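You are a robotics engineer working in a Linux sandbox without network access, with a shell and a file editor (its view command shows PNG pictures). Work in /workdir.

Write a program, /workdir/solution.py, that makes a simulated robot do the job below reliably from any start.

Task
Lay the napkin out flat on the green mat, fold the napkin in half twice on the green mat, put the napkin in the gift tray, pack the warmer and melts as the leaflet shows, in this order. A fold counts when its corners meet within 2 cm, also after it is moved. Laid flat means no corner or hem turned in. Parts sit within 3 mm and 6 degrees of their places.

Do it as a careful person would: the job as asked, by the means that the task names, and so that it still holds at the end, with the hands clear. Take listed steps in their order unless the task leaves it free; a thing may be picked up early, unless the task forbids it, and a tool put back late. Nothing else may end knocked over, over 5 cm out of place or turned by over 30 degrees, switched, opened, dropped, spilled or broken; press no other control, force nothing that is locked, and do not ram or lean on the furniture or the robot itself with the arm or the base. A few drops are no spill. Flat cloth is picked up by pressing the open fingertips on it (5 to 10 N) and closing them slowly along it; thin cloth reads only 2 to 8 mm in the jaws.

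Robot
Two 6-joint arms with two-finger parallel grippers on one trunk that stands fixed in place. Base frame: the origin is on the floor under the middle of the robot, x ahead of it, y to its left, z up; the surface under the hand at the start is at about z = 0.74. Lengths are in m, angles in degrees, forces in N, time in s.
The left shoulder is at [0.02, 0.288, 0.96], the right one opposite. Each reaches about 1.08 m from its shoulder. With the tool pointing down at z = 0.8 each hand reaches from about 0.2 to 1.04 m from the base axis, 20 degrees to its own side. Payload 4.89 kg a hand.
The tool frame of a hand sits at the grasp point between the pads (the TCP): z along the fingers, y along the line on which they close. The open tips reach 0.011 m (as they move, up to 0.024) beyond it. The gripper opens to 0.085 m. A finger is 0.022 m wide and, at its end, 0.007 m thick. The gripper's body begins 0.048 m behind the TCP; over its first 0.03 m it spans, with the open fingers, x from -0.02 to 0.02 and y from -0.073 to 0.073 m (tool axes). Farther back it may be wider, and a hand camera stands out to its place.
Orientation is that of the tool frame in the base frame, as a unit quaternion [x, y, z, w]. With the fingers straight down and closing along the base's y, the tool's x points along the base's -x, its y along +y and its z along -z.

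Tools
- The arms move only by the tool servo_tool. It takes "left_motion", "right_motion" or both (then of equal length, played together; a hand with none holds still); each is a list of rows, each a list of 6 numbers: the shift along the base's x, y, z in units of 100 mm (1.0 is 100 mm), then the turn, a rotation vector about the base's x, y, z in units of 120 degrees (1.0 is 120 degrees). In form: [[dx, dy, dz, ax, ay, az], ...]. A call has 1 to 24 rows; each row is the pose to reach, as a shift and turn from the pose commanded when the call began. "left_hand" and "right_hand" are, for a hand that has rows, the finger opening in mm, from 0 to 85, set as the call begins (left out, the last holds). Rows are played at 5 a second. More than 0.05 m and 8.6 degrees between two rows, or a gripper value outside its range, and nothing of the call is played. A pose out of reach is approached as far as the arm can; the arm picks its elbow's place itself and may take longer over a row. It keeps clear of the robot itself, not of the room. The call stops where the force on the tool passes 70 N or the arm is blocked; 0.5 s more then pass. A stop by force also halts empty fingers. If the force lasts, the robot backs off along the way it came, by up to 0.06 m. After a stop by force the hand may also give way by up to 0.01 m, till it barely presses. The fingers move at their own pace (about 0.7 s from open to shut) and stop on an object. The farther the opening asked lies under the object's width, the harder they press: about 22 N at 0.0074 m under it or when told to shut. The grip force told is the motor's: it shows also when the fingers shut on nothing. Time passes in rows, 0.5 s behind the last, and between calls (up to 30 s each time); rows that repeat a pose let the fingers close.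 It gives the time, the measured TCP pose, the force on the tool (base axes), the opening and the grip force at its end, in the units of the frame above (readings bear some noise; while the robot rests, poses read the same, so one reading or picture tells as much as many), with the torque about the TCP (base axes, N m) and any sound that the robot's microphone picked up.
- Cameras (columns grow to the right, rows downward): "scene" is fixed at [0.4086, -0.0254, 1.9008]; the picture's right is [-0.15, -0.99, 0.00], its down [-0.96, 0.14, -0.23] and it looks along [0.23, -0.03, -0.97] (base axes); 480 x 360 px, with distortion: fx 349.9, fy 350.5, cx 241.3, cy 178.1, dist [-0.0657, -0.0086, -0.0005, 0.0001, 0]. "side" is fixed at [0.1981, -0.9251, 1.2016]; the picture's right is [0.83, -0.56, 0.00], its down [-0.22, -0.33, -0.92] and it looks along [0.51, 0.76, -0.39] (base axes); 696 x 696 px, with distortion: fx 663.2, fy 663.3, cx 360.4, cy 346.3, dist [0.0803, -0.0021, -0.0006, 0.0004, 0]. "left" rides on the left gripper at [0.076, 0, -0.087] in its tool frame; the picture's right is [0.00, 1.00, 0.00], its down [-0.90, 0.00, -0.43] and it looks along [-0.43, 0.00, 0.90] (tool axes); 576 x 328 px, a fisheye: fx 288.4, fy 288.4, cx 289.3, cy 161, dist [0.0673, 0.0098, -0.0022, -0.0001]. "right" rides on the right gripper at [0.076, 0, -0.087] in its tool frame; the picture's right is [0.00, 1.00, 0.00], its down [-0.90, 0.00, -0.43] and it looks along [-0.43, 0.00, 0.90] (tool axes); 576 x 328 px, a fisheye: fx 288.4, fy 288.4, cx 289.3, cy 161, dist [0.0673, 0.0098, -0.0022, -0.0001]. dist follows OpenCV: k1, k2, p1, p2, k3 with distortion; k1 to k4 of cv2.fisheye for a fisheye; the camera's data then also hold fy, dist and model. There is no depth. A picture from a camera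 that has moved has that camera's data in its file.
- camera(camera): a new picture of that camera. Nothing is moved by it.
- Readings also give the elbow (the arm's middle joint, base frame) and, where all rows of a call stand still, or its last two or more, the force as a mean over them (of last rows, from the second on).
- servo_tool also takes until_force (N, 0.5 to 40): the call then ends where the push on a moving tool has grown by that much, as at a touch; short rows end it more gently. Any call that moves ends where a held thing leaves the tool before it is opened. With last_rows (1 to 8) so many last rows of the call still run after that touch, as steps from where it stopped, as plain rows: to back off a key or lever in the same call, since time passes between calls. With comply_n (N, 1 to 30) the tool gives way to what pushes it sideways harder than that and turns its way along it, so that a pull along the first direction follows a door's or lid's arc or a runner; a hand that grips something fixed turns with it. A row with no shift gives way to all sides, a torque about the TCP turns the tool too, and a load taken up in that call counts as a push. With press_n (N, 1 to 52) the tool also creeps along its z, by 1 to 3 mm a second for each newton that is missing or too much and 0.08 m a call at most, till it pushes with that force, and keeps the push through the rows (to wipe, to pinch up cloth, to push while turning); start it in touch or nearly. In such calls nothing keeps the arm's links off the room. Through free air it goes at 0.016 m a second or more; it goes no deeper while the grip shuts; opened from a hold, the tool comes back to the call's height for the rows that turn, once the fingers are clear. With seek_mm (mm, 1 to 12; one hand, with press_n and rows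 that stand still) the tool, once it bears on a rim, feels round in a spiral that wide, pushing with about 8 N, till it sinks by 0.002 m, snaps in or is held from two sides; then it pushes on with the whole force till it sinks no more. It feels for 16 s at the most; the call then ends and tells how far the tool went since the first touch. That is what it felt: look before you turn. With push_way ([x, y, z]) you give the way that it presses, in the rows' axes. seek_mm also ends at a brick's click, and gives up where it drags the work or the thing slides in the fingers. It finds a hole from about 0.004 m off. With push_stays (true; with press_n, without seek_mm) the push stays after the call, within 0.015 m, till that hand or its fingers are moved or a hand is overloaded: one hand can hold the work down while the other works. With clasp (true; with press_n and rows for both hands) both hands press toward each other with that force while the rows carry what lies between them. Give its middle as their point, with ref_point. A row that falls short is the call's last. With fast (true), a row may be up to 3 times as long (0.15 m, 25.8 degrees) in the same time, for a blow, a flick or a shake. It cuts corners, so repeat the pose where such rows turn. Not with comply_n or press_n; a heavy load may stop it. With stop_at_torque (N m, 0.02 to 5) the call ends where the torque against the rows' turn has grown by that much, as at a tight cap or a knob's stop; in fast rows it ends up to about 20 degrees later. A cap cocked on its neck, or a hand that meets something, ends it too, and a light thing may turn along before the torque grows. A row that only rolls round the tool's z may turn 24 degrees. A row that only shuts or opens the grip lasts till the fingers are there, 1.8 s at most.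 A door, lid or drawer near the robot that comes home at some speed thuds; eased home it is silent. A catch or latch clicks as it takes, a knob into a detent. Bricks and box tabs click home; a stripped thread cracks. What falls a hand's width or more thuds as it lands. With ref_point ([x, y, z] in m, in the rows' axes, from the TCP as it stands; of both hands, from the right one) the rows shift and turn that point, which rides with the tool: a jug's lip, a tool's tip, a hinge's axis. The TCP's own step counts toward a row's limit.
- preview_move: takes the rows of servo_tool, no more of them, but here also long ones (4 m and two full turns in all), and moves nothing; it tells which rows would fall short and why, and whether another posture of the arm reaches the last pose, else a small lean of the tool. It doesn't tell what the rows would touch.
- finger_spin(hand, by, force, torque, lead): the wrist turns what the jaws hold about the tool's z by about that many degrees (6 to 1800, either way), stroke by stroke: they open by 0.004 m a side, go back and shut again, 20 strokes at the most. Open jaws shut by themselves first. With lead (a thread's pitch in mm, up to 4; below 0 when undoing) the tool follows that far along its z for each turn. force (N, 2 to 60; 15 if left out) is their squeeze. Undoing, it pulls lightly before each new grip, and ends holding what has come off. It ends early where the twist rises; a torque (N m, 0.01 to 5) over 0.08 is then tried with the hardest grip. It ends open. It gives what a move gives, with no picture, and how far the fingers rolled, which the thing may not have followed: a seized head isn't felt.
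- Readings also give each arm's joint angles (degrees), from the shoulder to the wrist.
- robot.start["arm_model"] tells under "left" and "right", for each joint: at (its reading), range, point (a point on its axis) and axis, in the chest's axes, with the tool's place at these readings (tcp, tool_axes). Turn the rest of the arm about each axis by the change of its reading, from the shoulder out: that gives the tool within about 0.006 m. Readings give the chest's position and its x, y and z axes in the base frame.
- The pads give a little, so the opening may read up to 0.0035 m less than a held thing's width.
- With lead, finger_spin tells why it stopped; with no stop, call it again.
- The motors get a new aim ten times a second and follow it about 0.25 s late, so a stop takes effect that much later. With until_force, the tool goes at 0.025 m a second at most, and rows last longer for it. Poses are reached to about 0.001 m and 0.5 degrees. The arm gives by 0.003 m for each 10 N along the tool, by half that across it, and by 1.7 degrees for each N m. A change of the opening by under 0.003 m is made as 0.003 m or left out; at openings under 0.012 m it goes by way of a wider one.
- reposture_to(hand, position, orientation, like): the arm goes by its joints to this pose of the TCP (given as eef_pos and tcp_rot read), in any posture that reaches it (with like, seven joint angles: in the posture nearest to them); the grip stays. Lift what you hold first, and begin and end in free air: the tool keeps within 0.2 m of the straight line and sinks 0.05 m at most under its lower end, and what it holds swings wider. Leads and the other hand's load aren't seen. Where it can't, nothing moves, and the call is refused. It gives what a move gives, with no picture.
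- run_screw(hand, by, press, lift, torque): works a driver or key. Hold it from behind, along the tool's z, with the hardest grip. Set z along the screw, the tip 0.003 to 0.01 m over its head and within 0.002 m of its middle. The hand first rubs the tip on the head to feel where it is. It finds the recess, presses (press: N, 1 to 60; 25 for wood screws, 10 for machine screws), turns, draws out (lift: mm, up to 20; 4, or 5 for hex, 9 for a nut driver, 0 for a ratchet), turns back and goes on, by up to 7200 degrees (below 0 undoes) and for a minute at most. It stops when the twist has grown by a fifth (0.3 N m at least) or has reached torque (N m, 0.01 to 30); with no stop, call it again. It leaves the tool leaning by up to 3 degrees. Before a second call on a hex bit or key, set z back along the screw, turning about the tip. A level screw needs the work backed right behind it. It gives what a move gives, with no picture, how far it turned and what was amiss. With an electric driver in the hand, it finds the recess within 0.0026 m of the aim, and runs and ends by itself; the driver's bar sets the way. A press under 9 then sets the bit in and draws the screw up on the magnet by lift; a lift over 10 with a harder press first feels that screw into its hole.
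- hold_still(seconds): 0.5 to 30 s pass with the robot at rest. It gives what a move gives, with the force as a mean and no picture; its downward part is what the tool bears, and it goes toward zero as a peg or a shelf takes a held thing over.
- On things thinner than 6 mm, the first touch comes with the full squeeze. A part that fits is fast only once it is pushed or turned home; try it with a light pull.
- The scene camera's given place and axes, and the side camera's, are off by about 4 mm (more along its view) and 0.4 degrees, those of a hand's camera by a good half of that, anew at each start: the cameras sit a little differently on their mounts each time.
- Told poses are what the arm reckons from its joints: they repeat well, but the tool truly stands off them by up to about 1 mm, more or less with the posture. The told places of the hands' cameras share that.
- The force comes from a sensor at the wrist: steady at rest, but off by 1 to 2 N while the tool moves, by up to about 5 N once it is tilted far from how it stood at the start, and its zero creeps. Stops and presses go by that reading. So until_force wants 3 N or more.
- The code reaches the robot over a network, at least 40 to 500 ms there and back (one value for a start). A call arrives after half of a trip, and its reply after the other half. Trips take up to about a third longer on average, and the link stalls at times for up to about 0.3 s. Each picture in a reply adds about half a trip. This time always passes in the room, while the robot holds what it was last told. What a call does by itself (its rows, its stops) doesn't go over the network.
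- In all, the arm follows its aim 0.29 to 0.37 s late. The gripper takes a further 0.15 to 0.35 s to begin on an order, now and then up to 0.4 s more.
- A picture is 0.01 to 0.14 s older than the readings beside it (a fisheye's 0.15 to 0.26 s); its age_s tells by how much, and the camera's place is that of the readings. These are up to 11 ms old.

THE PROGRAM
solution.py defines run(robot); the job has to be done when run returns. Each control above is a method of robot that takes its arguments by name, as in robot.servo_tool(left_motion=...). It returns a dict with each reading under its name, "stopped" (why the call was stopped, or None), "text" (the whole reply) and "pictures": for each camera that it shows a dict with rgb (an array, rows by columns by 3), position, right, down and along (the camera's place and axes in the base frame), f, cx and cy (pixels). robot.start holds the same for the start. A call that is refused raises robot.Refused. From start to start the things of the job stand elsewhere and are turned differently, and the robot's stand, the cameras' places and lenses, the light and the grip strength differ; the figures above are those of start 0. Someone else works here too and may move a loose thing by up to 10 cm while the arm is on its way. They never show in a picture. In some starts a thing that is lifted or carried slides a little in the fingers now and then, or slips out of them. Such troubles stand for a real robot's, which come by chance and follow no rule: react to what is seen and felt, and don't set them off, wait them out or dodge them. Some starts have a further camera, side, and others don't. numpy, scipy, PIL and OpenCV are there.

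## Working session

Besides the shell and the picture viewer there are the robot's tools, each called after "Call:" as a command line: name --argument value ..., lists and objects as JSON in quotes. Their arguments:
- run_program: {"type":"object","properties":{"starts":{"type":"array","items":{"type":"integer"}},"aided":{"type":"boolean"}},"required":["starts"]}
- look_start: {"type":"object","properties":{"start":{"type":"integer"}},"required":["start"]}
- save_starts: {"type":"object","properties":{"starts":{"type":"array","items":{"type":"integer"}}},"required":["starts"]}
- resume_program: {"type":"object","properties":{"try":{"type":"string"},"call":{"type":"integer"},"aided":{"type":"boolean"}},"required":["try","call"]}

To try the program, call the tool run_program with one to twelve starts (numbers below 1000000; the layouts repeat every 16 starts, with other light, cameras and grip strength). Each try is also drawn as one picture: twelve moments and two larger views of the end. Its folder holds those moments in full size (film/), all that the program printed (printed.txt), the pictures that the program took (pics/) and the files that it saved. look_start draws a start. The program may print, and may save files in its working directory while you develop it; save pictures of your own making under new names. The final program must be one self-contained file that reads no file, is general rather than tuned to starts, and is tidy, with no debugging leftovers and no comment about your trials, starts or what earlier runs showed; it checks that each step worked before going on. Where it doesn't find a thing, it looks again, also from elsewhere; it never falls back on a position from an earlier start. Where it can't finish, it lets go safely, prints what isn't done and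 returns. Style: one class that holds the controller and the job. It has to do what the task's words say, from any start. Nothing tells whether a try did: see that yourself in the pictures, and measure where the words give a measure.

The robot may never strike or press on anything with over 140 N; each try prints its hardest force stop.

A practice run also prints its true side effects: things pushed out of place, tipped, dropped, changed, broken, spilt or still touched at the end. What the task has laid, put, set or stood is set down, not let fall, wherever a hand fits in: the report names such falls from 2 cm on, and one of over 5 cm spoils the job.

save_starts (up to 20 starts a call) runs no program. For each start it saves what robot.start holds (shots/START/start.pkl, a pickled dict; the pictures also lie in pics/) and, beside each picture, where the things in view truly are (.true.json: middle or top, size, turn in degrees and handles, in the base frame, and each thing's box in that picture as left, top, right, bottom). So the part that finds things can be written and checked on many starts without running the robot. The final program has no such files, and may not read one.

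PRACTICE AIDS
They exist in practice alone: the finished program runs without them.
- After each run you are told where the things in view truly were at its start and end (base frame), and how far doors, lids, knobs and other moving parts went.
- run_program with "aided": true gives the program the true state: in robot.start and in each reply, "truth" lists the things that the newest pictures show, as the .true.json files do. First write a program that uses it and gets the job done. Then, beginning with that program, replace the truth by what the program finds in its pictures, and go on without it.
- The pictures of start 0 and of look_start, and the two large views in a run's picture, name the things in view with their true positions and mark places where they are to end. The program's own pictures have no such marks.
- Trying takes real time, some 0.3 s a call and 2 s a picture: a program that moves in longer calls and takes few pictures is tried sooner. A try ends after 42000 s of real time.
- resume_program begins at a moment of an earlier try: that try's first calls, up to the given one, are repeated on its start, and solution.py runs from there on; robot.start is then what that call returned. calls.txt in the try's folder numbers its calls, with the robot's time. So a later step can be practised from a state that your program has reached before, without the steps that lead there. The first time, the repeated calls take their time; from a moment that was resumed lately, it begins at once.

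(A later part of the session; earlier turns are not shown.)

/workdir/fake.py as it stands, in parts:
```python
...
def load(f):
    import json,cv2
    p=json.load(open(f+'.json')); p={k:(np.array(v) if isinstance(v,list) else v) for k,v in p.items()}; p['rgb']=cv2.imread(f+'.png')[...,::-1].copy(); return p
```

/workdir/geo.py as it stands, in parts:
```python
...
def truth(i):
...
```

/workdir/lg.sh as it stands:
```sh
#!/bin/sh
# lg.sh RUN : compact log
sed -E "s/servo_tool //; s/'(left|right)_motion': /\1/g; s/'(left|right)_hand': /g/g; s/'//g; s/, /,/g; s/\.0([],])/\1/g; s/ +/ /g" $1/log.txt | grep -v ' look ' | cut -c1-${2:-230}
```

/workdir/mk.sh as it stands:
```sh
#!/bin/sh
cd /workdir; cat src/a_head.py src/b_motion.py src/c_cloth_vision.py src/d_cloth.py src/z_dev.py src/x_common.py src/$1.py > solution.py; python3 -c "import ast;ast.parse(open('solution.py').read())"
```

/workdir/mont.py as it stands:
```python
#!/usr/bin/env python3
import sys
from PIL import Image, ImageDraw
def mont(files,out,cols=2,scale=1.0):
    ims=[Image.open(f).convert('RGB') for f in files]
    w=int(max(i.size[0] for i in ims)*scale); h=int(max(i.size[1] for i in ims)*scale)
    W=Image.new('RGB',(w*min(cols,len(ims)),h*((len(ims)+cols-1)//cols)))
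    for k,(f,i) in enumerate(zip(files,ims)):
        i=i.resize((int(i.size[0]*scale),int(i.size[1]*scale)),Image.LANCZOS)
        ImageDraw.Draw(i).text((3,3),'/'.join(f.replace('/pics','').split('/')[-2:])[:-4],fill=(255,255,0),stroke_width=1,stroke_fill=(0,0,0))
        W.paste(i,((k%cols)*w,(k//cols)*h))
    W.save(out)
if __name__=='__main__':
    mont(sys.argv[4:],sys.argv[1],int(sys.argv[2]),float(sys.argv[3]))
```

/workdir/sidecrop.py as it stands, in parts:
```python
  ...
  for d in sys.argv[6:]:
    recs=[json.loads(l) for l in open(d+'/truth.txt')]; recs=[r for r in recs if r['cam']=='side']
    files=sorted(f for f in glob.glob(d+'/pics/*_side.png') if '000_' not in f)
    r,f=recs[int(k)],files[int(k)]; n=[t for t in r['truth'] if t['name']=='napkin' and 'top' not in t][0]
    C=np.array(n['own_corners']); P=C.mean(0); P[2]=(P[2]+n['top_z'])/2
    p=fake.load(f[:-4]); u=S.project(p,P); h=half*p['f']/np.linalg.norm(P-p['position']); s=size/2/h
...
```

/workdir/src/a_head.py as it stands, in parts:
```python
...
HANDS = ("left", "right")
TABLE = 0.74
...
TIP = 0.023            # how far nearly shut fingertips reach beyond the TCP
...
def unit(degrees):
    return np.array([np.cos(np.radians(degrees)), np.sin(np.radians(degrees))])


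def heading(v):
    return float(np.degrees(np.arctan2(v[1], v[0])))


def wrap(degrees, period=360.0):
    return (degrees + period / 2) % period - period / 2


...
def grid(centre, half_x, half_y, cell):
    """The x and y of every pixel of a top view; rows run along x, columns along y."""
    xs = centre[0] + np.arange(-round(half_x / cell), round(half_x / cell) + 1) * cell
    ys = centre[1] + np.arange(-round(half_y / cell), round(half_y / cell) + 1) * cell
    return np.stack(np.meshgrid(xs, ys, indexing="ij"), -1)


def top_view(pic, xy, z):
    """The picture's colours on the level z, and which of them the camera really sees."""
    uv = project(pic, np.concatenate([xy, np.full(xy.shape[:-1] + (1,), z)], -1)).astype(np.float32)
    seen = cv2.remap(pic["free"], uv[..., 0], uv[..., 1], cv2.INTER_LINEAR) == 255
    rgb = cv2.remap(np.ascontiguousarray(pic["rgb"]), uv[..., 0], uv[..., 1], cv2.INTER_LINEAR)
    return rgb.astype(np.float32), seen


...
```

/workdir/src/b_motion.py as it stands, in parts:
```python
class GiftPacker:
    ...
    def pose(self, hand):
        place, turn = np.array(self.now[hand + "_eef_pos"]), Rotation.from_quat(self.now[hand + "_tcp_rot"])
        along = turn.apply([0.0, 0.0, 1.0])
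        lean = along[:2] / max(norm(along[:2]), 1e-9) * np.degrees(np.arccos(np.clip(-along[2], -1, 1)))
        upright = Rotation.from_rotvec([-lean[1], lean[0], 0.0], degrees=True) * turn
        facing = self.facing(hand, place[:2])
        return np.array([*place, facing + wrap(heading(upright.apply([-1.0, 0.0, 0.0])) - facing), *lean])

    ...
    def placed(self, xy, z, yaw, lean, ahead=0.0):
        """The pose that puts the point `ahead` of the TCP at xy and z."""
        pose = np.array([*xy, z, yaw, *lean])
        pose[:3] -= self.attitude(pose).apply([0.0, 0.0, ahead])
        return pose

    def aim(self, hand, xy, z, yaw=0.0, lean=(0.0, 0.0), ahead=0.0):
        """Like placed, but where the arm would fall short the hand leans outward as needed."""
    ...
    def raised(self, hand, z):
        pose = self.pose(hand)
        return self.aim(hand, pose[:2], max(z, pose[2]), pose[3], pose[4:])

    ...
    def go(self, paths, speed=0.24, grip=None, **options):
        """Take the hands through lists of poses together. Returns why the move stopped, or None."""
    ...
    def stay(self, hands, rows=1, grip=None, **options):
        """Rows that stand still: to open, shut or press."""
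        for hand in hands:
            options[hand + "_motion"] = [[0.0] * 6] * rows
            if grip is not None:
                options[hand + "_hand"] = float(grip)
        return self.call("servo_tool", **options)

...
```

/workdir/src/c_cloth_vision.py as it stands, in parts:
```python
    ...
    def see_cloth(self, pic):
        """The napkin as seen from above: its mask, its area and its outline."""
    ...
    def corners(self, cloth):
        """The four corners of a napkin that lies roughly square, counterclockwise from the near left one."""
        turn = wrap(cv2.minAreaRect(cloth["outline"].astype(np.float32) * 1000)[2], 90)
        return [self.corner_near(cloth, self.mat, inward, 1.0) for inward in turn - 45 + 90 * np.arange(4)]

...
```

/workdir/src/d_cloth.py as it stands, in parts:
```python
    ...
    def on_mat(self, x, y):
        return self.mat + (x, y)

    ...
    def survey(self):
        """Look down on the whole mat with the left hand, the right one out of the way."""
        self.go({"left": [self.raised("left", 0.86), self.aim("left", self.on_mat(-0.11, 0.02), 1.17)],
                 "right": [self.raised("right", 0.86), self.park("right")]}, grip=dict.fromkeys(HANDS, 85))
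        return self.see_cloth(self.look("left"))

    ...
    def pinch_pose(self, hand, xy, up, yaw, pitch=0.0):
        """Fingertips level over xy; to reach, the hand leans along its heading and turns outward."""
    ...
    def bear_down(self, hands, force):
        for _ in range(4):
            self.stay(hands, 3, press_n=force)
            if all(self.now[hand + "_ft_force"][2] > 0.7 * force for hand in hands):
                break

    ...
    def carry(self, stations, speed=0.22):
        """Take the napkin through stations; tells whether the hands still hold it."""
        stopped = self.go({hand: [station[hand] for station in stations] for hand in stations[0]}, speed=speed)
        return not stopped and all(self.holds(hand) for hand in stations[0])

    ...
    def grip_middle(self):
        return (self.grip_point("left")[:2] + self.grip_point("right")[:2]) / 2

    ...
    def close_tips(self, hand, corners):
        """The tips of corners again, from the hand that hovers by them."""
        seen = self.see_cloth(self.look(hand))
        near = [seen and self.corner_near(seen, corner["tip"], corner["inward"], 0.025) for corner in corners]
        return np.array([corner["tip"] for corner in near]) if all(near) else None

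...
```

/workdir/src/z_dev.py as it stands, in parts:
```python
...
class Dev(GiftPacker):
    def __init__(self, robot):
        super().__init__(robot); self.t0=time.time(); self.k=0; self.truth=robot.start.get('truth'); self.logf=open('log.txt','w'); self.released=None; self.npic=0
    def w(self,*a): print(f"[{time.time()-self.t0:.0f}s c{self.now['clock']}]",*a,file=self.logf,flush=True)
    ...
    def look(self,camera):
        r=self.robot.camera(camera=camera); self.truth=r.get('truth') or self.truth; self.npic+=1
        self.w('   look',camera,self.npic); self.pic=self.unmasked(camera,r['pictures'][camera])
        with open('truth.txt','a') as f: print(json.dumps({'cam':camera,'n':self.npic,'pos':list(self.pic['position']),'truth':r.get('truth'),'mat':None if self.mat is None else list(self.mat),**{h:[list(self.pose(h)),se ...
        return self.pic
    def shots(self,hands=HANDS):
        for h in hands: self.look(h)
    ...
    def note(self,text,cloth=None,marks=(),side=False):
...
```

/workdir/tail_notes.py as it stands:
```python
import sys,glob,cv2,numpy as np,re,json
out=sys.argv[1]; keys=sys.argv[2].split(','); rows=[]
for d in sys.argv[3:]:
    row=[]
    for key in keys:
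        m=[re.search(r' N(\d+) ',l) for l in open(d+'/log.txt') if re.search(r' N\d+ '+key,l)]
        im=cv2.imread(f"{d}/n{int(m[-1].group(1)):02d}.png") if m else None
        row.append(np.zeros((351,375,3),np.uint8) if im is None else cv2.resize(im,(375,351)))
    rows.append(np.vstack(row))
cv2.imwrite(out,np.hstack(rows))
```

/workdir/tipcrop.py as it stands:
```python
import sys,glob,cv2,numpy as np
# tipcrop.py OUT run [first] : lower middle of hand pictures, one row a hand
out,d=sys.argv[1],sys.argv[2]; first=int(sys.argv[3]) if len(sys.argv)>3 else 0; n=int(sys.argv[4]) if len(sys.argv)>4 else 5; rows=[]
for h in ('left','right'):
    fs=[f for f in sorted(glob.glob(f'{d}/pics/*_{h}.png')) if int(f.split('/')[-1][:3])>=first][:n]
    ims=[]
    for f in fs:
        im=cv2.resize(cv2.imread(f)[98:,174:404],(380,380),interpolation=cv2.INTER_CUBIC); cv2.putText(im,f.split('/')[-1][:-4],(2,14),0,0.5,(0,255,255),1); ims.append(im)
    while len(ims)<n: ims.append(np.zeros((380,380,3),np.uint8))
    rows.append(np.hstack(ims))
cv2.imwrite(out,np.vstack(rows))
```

View /workdir/v/a.png

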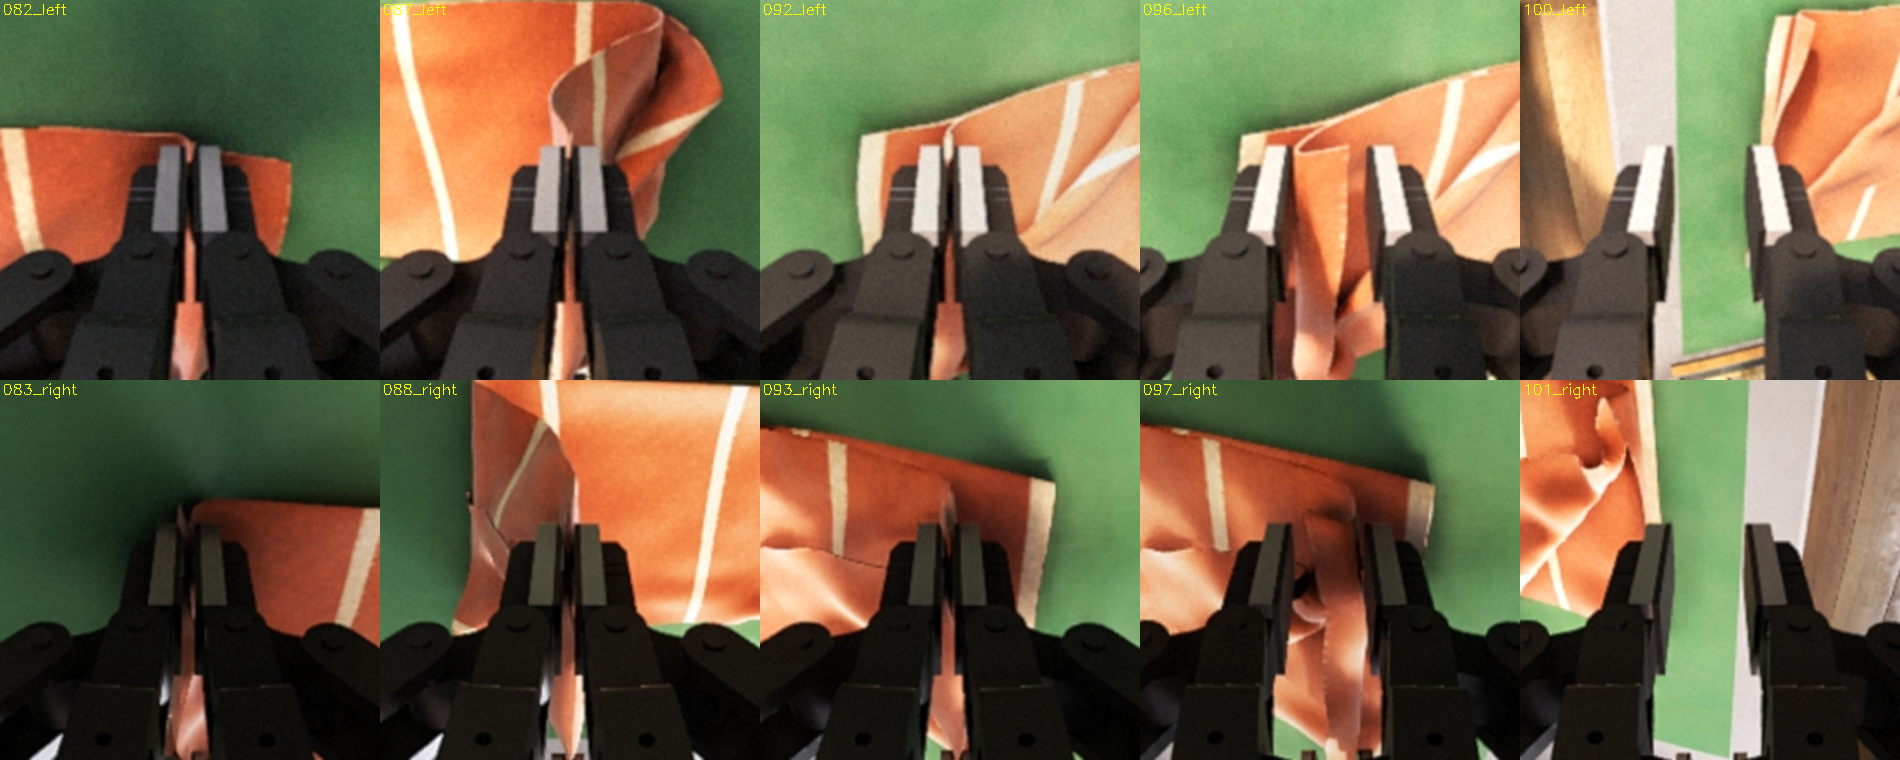

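```bash
cd /workdir; cat > pick.py <<'E'
import sys,glob,json,re,cv2,numpy as np,fake,solution as S
# pick.py OUT cam key offset half size runs... : top view of the cam picture taken `offset` looks after the note matching key
out,cam,key,off,half,size=sys.argv[1],sys.argv[2],sys.argv[3],int(sys.argv[4]),float(sys.argv[5]),int(sys.argv[6]); ims=[]
for d in sys.argv[7:]:
    L=open(d+'/log.txt').read().split('\n'); at=[i for i,l in enumerate(L) if re.search(r' N\d+ '+key,l)][-1]
    k=sum(1 for l in L[:at] if f' look {cam} ' in l)+off-1
    f=[f for f in sorted(glob.glob(f'{d}/pics/*_{cam}.png')) if '000_' not in f][k]
    r=[r for r in map(json.loads,open(d+'/truth.txt')) if r['cam']==cam][k]; n=[t for t in r['truth'] if t['name']=='napkin'][0]
    p=fake.load(f[:-4]); p['free']=np.full(p['rgb'].shape[:2],255,np.uint8); c=np.array(n['centre'][:2]); cell=2*half/size
    xy=S.grid(c,half,half,cell); rgb,_=S.top_view(p,xy,n['centre'][2]); im=rgb.astype(np.uint8)
    for q in n['own_corners']: cv2.circle(im,(int((q[1]-xy[0,0,1])/cell),int((q[0]-xy[0,0,0])/cell)),2,(0,255,255),-1)
    im=np.ascontiguousarray(im[::-1,::-1,::-1][:size,:size]); cv2.putText(im,d.split('/')[-1].replace('_start',':'),(2,14),0,0.5,(0,255,255),1); ims.append(im)
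cols=1900//size
while len(ims)%cols and len(ims)>cols: ims.append(ims[0]*0)
cv2.imwrite(out,np.vstack([np.hstack(ims[k:k+cols]) for k in range(0,len(ims),cols)]))
E
python - <<'E'
import cv2,glob,re,numpy as np
ims=[]
for s in (10,4,3,8):
    d=f'runs/011_start{s}'; L=open(d+'/log.txt').read().split('\n'); at=[i for i,l in enumerate(L) if re.search(r' N\d+ fold2',l)][-1]
    k=sum(1 for l in L[:at] if ' look left ' in l)
    f=[f for f in sorted(glob.glob(f'{d}/pics/*_left.png')) if '000_' not in f][k]
    ims.append(cv2.resize(cv2.imread(f)[60:,200:576],None,fx=2.3,fy=2.3,interpolation=cv2.INTER_CUBIC))
cv2.imwrite('v/a.png',np.vstack([np.hstack(ims[:2]),np.hstack(ims[2:])]))
E
```

```text
(no output)
```

View /workdir/v/a.png

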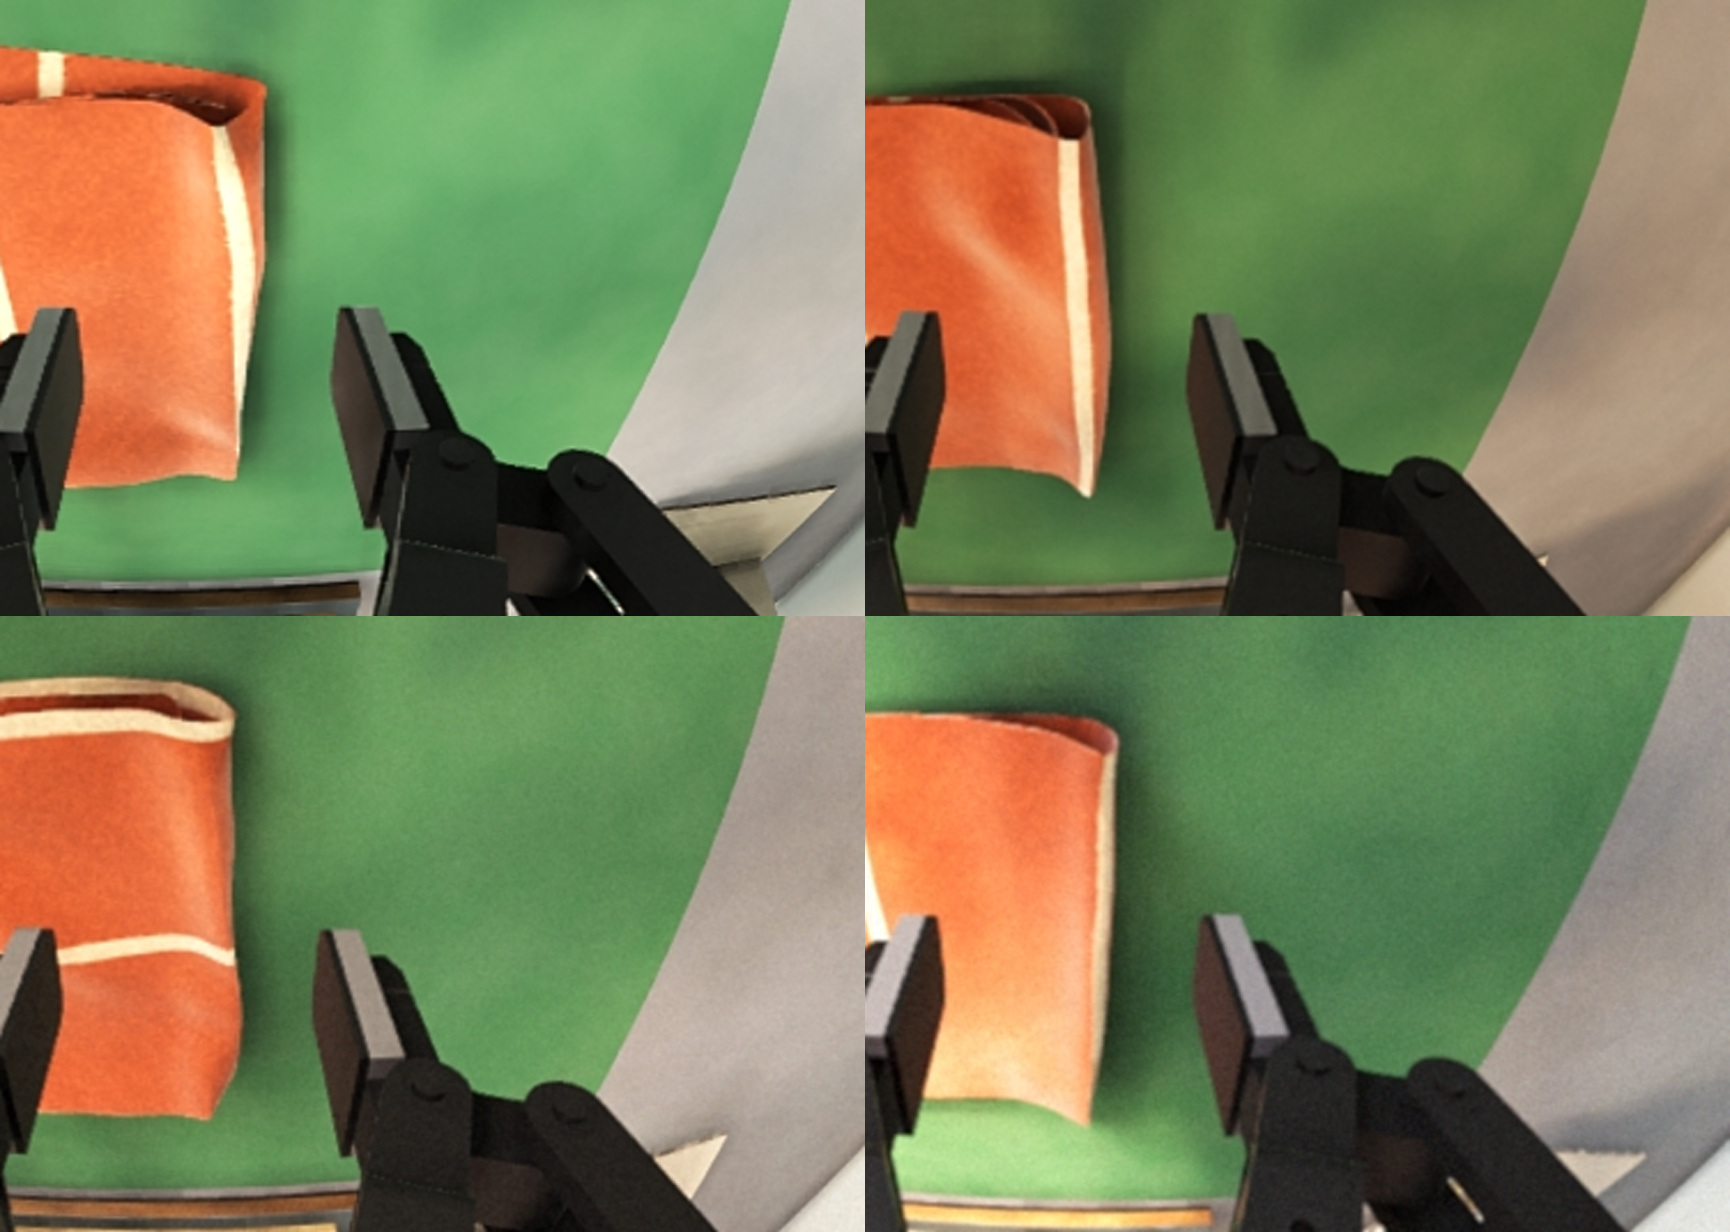

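```bash
cd /workdir
cat > src/x_common.py <<'E'

def station(c,start,goal_xy,up,span,line,leans,yaws):
    """both hands on a line; leans: hand -> inward pitch"""
    out={}
    for h,s in (('left',-1),('right',1)):
        way=line if h=='left' else line+180
        out[h]=c.aim(h,goal_xy+s*span/2*unit(line),TABLE+up+0.011*abs(np.sin(np.radians(leans[h]))),yaws[h]+wrap(way-yaws[h],180),leans[h]*unit(way),TIP)
    return out
def tn(c,text,cam='scene'):
    c.look(cam); c.note(text)
E
cat > src/run5.py <<'E'

def run(robot):
    c=Dev(robot)
    c.mat=np.array([0.648,0.148])
    cloth=c.see_cloth(c.look('left')); c.note('fold1',cloth)
    K=c.corners(cloth)   # near-left, near-right, far-right, far-left
    OPEN,FORCE=36,10; leans={'left':0,'right':18}
    tips={'left':np.array([K[3]['tip'],K[0]['tip']]),'right':np.array([K[1]['tip'],K[2]['tip']])}
    def spots():
        l,r=tips['left'].mean(0),tips['right'].mean(0); line=heading(tips['left'][1]-tips['left'][0])+90; length=(r-l)@unit(line)
        return {'left':(l+0.02*unit(line),line),'right':(l+(length-0.016)*unit(line),line+180)}
    def poses(up): return {h:c.pinch_pose(h,xy,up,wrap(w),leans[h]) for h,(xy,w) in spots().items()}
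    c.go({h:[c.raised(h,0.85),p] for h,p in poses(0.075).items()},grip=dict.fromkeys(HANDS,OPEN))
    tips={'left':c.close_tips('left',[K[3],K[0]]),'right':c.close_tips('right',[K[1],K[2]])}
    c.w('tips',[np.round((t-c.mat)*1000).tolist() for t in tips.values()])
    c.go(poses(0.005),0.15); c.bear_down(HANDS,FORCE); c.stay(HANDS,grip=0,press_n=FORCE); c.shots(); c.note('pinched')
    start,span=c.grip_middle(),c.span(); line=spots()['left'][1]; yaws={h:c.pose(h)[3] for h in HANDS}; goal=c.on_mat(0.02,-0.03)
    at=lambda o,al,up,ln=-90: station(c,start,o+(al,0),up,span,ln,leans,yaws)
    c.carry([at(start,0,0.06,line)],0.15); tn(c,'lift60','left')
    c.carry([at(start,0,0.19)],0.15); tn(c,'lift190','left')
    c.carry([at(goal,-0.23,0.19)],0.15); c.note('hang',side=True)
    c.carry([at(goal,-0.22,0.16),at(goal,-0.14,0.135),at(goal,-0.09,0.1),at(goal,0,0.016)],0.14); tn(c,'laid','left')
    c.stay(HANDS,grip=24); c.carry([at(goal,0,0.1)],0.12); c.shots(); c.note('released')
    cloth=c.survey(); c.note('fold2',cloth)
E
./mk.sh run5
```

```text
(no output)
```

Call:
resume_program --try "011_start8" --call 55 --aided true

```text
start 8: the program ran to its end; ended at 146 s after 23 calls; force stops 0; side effects: none; picture: runs/013_start8/film.png
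truly, at the start (base frame, m): napkin middle [0.666, 0.094, 0.764], its own corners [[0.575, 0.089, 0.742], [0.624, -0.003, 0.741], [0.619, 0.026, 0.744], [0.714, 0.221, 0.754]], 21% lying open; green mat top [0.648, 0.148, 0.74], turned -90.0 degrees; gift tray top [0.535, -0.207, 0.758], turned -90.0 degrees; beeswax tealight middle [0.488, -0.377, 0.764], turned -90.0 degrees; melt warmer middle [0.691, -0.377, 0.781], turned -73.0 degrees; warmer dish middle [0.72, -0.478, 0.762], turned 21.0 degrees; pink wax melt middle [0.574, -0.464, 0.762], turned 95.0 degrees; green wax melt middle [0.602, -0.396, 0.762], turned -163.0 degrees; orange wax melt middle [0.509, -0.512, 0.762], turned -90.0 degrees; purple wax melt middle [0.521, -0.449, 0.762], turned 180.0 degrees; red wax melt middle [0.423, -0.405, 0.762], turned 90.0 degrees; gift tray middle [0.582, -0.207, 0.765], turned -90.0 degrees; gift board middle [0.586, -0.322, 0.746], turned -90.0 degrees; gift leaflet middle [0.929, -0.262, 0.873], turned -107.0 degrees
truly, at the end (base frame, m): napkin middle [0.593, 0.099, 0.745], its own corners [[0.504, 0.165, 0.743], [0.538, 0.066, 0.741], [0.535, 0.206, 0.741], [0.517, 0.181, 0.746]], 30% lying open; green mat top [0.648, 0.148, 0.74], turned -90.0 degrees; gift tray top [0.535, -0.207, 0.758], turned -90.0 degrees; beeswax tealight middle [0.488, -0.377, 0.764], turned -90.0 degrees; melt warmer middle [0.691, -0.377, 0.781], turned -73.0 degrees; warmer dish middle [0.72, -0.478, 0.762], turned 21.0 degrees; pink wax melt middle [0.574, -0.464, 0.762], turned 95.0 degrees; green wax melt middle [0.602, -0.396, 0.762], turned -163.0 degrees; orange wax melt middle [0.509, -0.512, 0.762], turned -90.0 degrees; purple wax melt middle [0.521, -0.449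, 0.762], turned 180.0 degrees; red wax melt middle [0.423, -0.405, 0.762], turned 90.0 degrees; gift board middle [0.586, -0.322, 0.746], turned -90.0 degrees; gift tray middle [0.582, -0.207, 0.765], turned -90.0 degrees
```

```bash
cd /workdir; ./lg.sh runs/013_start8 | sed 's/^\[[0-9]*s //' | grep -E ' N[0-9]|tips|STOP|press' | cut -c1-200
```

```text
c112.4] N1 fold1 area 0.0576 TRUE open 0.5 top 0.753 [[-188,52,4],[144,52,1],[142,59,1],[-188,56,5]]
c116.3] tips [[[137,60],[-191,54]],[[-193,-105],[152,-100]]]
c120.5] {press_n: 10,left3,right3} |l [0.6213,0.1858,0.7645][-89,0,-0] F[-2.7,0.4,12.8] w0.0369 g1.9 |r [0.6249,0.0575,0.766][91,-0,18] F[-0.8,-2.3,12.7] w0.0365 g1.2
c126.4] {press_n: 10,left1,g0,right1,g0.0} |l [0.6219,0.1853,0.7657][-89,1,0] F[-1.1,0.2,10.5] w0.0019 g12.8 |r [0.6248,0.058,0.7672][91,0,18] F[0,2.2,10.6] w0.0023 g33.2
c126.4] N2 pinched TRUE open 0.45 top 0.761 [[-172,48,4],[133,43,1],[127,55,1],[-173,49,5]]
c128.6] N3 lift60 TRUE open 0.41 top 0.812 [[-161,34,3],[117,42,1],[109,56,1],[-162,35,5]]
c131] N4 lift190 TRUE open 0.12 top 0.948 [[-45,14,22],[14,-78,1],[0,50,37],[-54,34,41]]
c133.8] N5 hang TRUE open 0.11 top 0.948 [[-230,6,22],[-172,-85,1],[-195,42,37],[-237,27,41]]
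c137.7] N6 laid TRUE open 0.29 top 0.774 [[-144,17,3],[-110,-82,1],[-113,58,1],[-130,33,6]]
c141.4] N7 released TRUE open 0.3 top 0.764 [[-144,17,3],[-110,-82,1],[-113,58,1],[-131,33,6]]
c145.7] N8 fold2 area 0.0355 TRUE open 0.3 top 0.764 [[-144,17,3],[-110,-82,1],[-113,58,1],[-131,33,6]]
```

```bash
cd /workdir
cat > src/run5.py <<'E'

def run(robot):
    c=Dev(robot)
    c.mat=np.array([0.648,0.148]); h='left'
    for x,tilt,force,OPEN in ((0.125,0,5,44),(-0.17,3,4,44),(0.05,6,3,44),(-0.1,12,3,44)):
        xy=c.on_mat(x,0.05); OUT=0.008
        c.go({h:[c.raised(h,0.83),c.aim(h,xy,0.83)]},grip={h:OPEN})
        cl=c.see_cloth(c.look(h)); o=cl['outline']; o=o[np.abs(o[:,0]-xy[0])<0.014]; y=o[:,1].max(); c.w('hem',y-c.mat[1])
        xy=np.array([xy[0],y+OUT-OPEN/2000])
        c.go({h:c.placed(xy,TABLE+0.004+0.025*np.sin(np.radians(tilt)),0,(0,-tilt),TIP)},0.15)
        c.bear_down([h],force); c.stay([h],grip=0,press_n=force); c.look(h); c.note(f'pinched {tilt}')
        p=c.pose(h); c.go({h:p+(0,0,0.02,0,0,0)}); c.look(h)
        c.go({h:p+(0,0.01,0.004,0,0,0)}); c.stay([h],grip=30); c.look(h)
E
./mk.sh run5
```

```text
(no output)
```

Call:
resume_program --try "011_start8" --call 55 --aided true

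```text
start 8: the program ran to its end; ended at 172 s after 49 calls; force stops 0; side effects: none; picture: runs/014_start8/film.png
truly, at the start (base frame, m): napkin middle [0.666, 0.094, 0.764], its own corners [[0.575, 0.089, 0.742], [0.624, -0.003, 0.741], [0.619, 0.026, 0.744], [0.714, 0.221, 0.754]], 21% lying open; green mat top [0.648, 0.148, 0.74], turned -90.0 degrees; gift tray top [0.535, -0.207, 0.758], turned -90.0 degrees; beeswax tealight middle [0.488, -0.377, 0.764], turned -90.0 degrees; melt warmer middle [0.691, -0.377, 0.781], turned -73.0 degrees; warmer dish middle [0.72, -0.478, 0.762], turned 21.0 degrees; pink wax melt middle [0.574, -0.464, 0.762], turned 95.0 degrees; green wax melt middle [0.602, -0.396, 0.762], turned -163.0 degrees; orange wax melt middle [0.509, -0.512, 0.762], turned -90.0 degrees; purple wax melt middle [0.521, -0.449, 0.762], turned 180.0 degrees; red wax melt middle [0.423, -0.405, 0.762], turned 90.0 degrees; gift tray middle [0.582, -0.207, 0.765], turned -90.0 degrees; gift board middle [0.586, -0.322, 0.746], turned -90.0 degrees; gift leaflet middle [0.929, -0.262, 0.873], turned -107.0 degrees
truly, at the end (base frame, m): napkin middle [0.623, 0.155, 0.742], its own corners [[0.467, 0.227, 0.743], [0.787, 0.227, 0.741], [0.774, 0.244, 0.741], [0.468, 0.241, 0.741]], 49% lying open; green mat top [0.648, 0.148, 0.74], turned -90.0 degrees; gift tray top [0.535, -0.207, 0.758], turned -90.0 degrees; beeswax tealight middle [0.488, -0.377, 0.764], turned -90.0 degrees; melt warmer middle [0.691, -0.377, 0.781], turned -73.0 degrees; warmer dish middle [0.72, -0.478, 0.762], turned 21.0 degrees; pink wax melt middle [0.574, -0.464, 0.762], turned 95.0 degrees; green wax melt middle [0.602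, -0.396, 0.762], turned -163.0 degrees; orange wax melt middle [0.509, -0.512, 0.762], turned -90.0 degrees; purple wax melt middle [0.521, -0.449, 0.762], turned 180.0 degrees; red wax melt middle [0.423, -0.405, 0.762], turned 90.0 degrees; gift board middle [0.586, -0.322, 0.746], turned -90.0 degrees; gift tray middle [0.582, -0.207, 0.765], turned -90.0 degrees
```

```bash
cd /workdir; ./lg.sh runs/014_start8 | sed 's/^\[[0-9]*s //' | grep -E ' N[0-9]|hem|STOP|press|left[12]\}' | cut -c1-160; cat > tips1.py <<'E'
import sys,glob,cv2,numpy as np
# tips1.py OUT run hand cols size [skip] : fingertip crops of all pictures of one hand
out,d,h,cols,size=sys.argv[1],sys.argv[2],sys.argv[3],int(sys.argv[4]),int(sys.argv[5]); skip=int(sys.argv[6]) if len(sys.argv)>6 else 0
n0=len([l for l in open(d+'/truth.txt') if f'"cam": "{h}"' in l]); fs=sorted(glob.glob(f'{d}/pics/*_{h}.png'))[-n0:][skip:]; ims=[]
for f in fs:
    im=cv2.resize(cv2.imread(f)[110:290,184:394],(size,size*6//7),interpolation=cv2.INTER_CUBIC); cv2.putText(im,f.split('/')[-1][:-4],(2,14),0,0.5,(0,255,255),1); ims.append(im)
while len(ims)%cols: ims.append(ims[0]*0)
cv2.imwrite(out,np.vstack([np.hstack(ims[k:k+cols]) for k in range(0,len(ims),cols)]))
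E
python tips1.py v/a.png runs/014_start8 left 4 350
```

```text
c115.3] hem 0.059
c118.9] {press_n: 5,left3} |l [0.7728,0.1932,0.7631][0,0,-0] F[-0.9,0.1,4.8] w0.0441 g1.0
c120.8] {press_n: 5,left1,g0.0} |l [0.7735,0.1928,0.7656][-0,1,0] F[0.6,-0.4,5.5] w0.0019 g34.4
c120.8] N1 pinched 0 TRUE open 0.49 top 0.754 [[-187,50,4],[145,65,1],[143,45,2],[-188,55,6]]
c122.2] {left1} |l [0.7726,0.1929,0.783][-0,0,0] F[-1.3,-0.3,-0.7] w0.0019 g34.0
c123.7] {left1} |l [0.774,0.2028,0.7702][-0,0,0] F[-0.8,-0.2,-0.2] w0.0019 g33.2
c128.4] hem 0.05449999999999999
c132] {press_n: 4,left3} |l [0.4781,0.1893,0.7667][0,-0,-3] F[-0.7,-0.3,0.8] w0.0441 g0.2
c133.5] {press_n: 4,left3} |l [0.4785,0.1895,0.763][0,-0,-3] F[-0.2,-0.1,0.6] w0.0441 g0.1
c135] {press_n: 4,left3} |l [0.4785,0.1894,0.7629][0,-0,-3] F[-0.7,-0.2,3.4] w0.0441 g0.2
c136.7] {press_n: 4,left1,g0.0} |l [0.4787,0.1886,0.7654][0,0,-3] F[0.4,-0.7,5.3] w0.0091 g33.9
c136.7] N2 pinched 3 TRUE open 0.48 top 0.758 [[-181,41,5],[138,74,1],[136,74,2],[-186,44,9]]
c138.1] {left1} |l [0.4775,0.1894,0.7836][0,-0,-3] F[0.1,-0.2,0.1] w0.0087 g33.9
c139.6] {left1} |l [0.4792,0.1982,0.769][0,-0,-3] F[-0.4,-0.9,0.5] w0.0087 g33.6
c143.8] hem 0.07549999999999998
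c147.3] {press_n: 3,left3} |l [0.6982,0.2121,0.7659][0,0,-6] F[-0.4,-0.7,0.2] w0.0441 g0.1
c148.8] {press_n: 3,left3} |l [0.6983,0.2119,0.7642][0,0,-6] F[-1.1,1.1,3.7] w0.0445 g1.4
c151] {press_n: 3,left1,g0.0} |l [0.6983,0.2119,0.7653][0,0,-6] F[0.2,0.3,3.3] w0.0015 g33.8
c151] N3 pinched 6 TRUE open 0.47 top 0.757 [[-185,62,4],[135,77,1],[114,91,1],[-183,70,1]]
c152.5] {left1} |l [0.6979,0.212,0.7843][0,0,-6] F[-0.4,0,0.2] w0.0015 g33.7
c154] {left1} |l [0.6984,0.222,0.7695][0,0,-6] F[0,-0.5,0.6] w0.0015 g33.9
c158.2] hem 0.07399999999999998
c161.8] {press_n: 3,left3} |l [0.5475,0.213,0.7688][-0,-0,-12] F[-0.4,-0.2,0.5] w0.0445 g0.2
c163.3] {press_n: 3,left3} |l [0.5472,0.2117,0.7668][-0,-0,-12] F[-0.3,-0.4,1] w0.0448 g0.1
c164.8] {press_n: 3,left3} |l [0.5472,0.2117,0.7668][-0,-0,-12] F[-0.8,-0.8,3] w0.0445 g0.1
c166.9] {press_n: 3,left1,g0.0} |l [0.5479,0.2118,0.7657][-0,-0,-12] F[-1.1,-1,4.8] w0.0019 g33.8
c166.9] N4 pinched 12 TRUE open 0.48 top 0.756 [[-180,66,3],[139,78,1],[125,95,1],[-179,81,1]]
c168.3] {left1} |l [0.5475,0.2118,0.7846][-0,-0,-12] F[0.7,-0.4,0.1] w0.0019 g34.1
c169.8] {left1} |l [0.5478,0.2213,0.7696][-0,-0,-12] F[0.2,-1.6,0.8] w0.0019 g34.0
```

View /workdir/v/a.png

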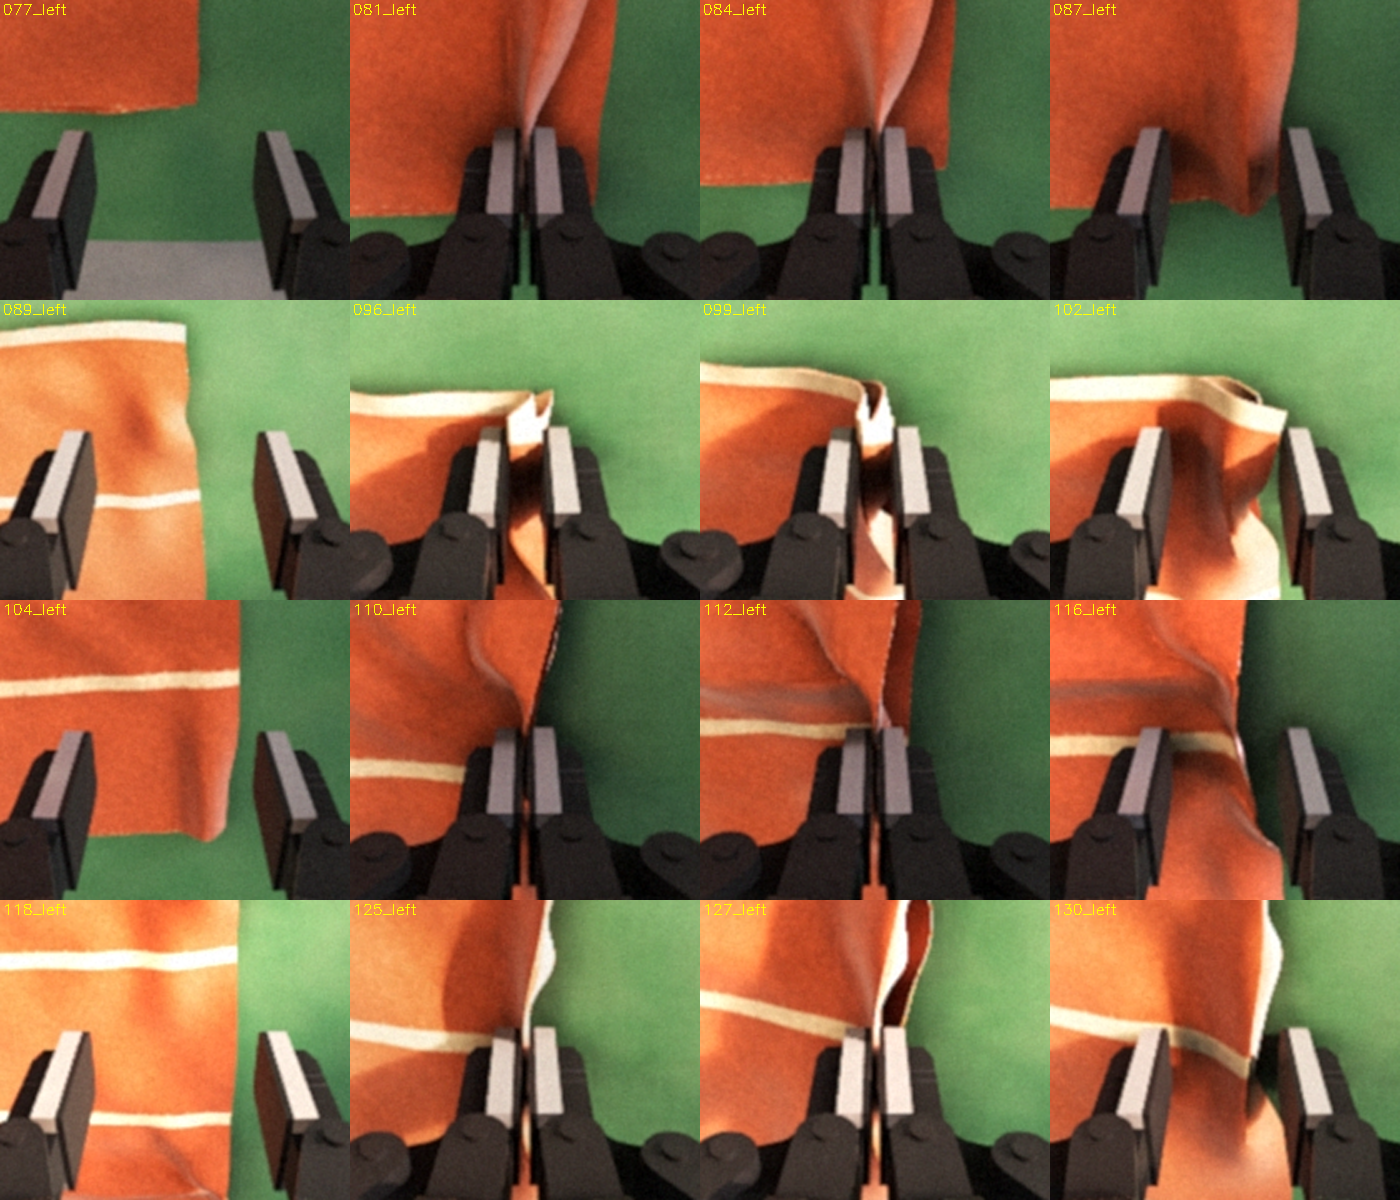

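```bash
cd /workdir
ls runs/008_start8/pics/*right.png | head -8; python mont.py v/a.png 2 1.6 $(ls runs/008_start8/pics/*right.png | sed -n '2,5p')
```

```text
runs/008_start8/pics/000_right.png
runs/008_start8/pics/002_right.png
runs/008_start8/pics/005_right.png
runs/008_start8/pics/007_right.png
runs/008_start8/pics/010_right.png
runs/008_start8/pics/012_right.png
runs/008_start8/pics/015_right.png
runs/008_start8/pics/017_right.png
```

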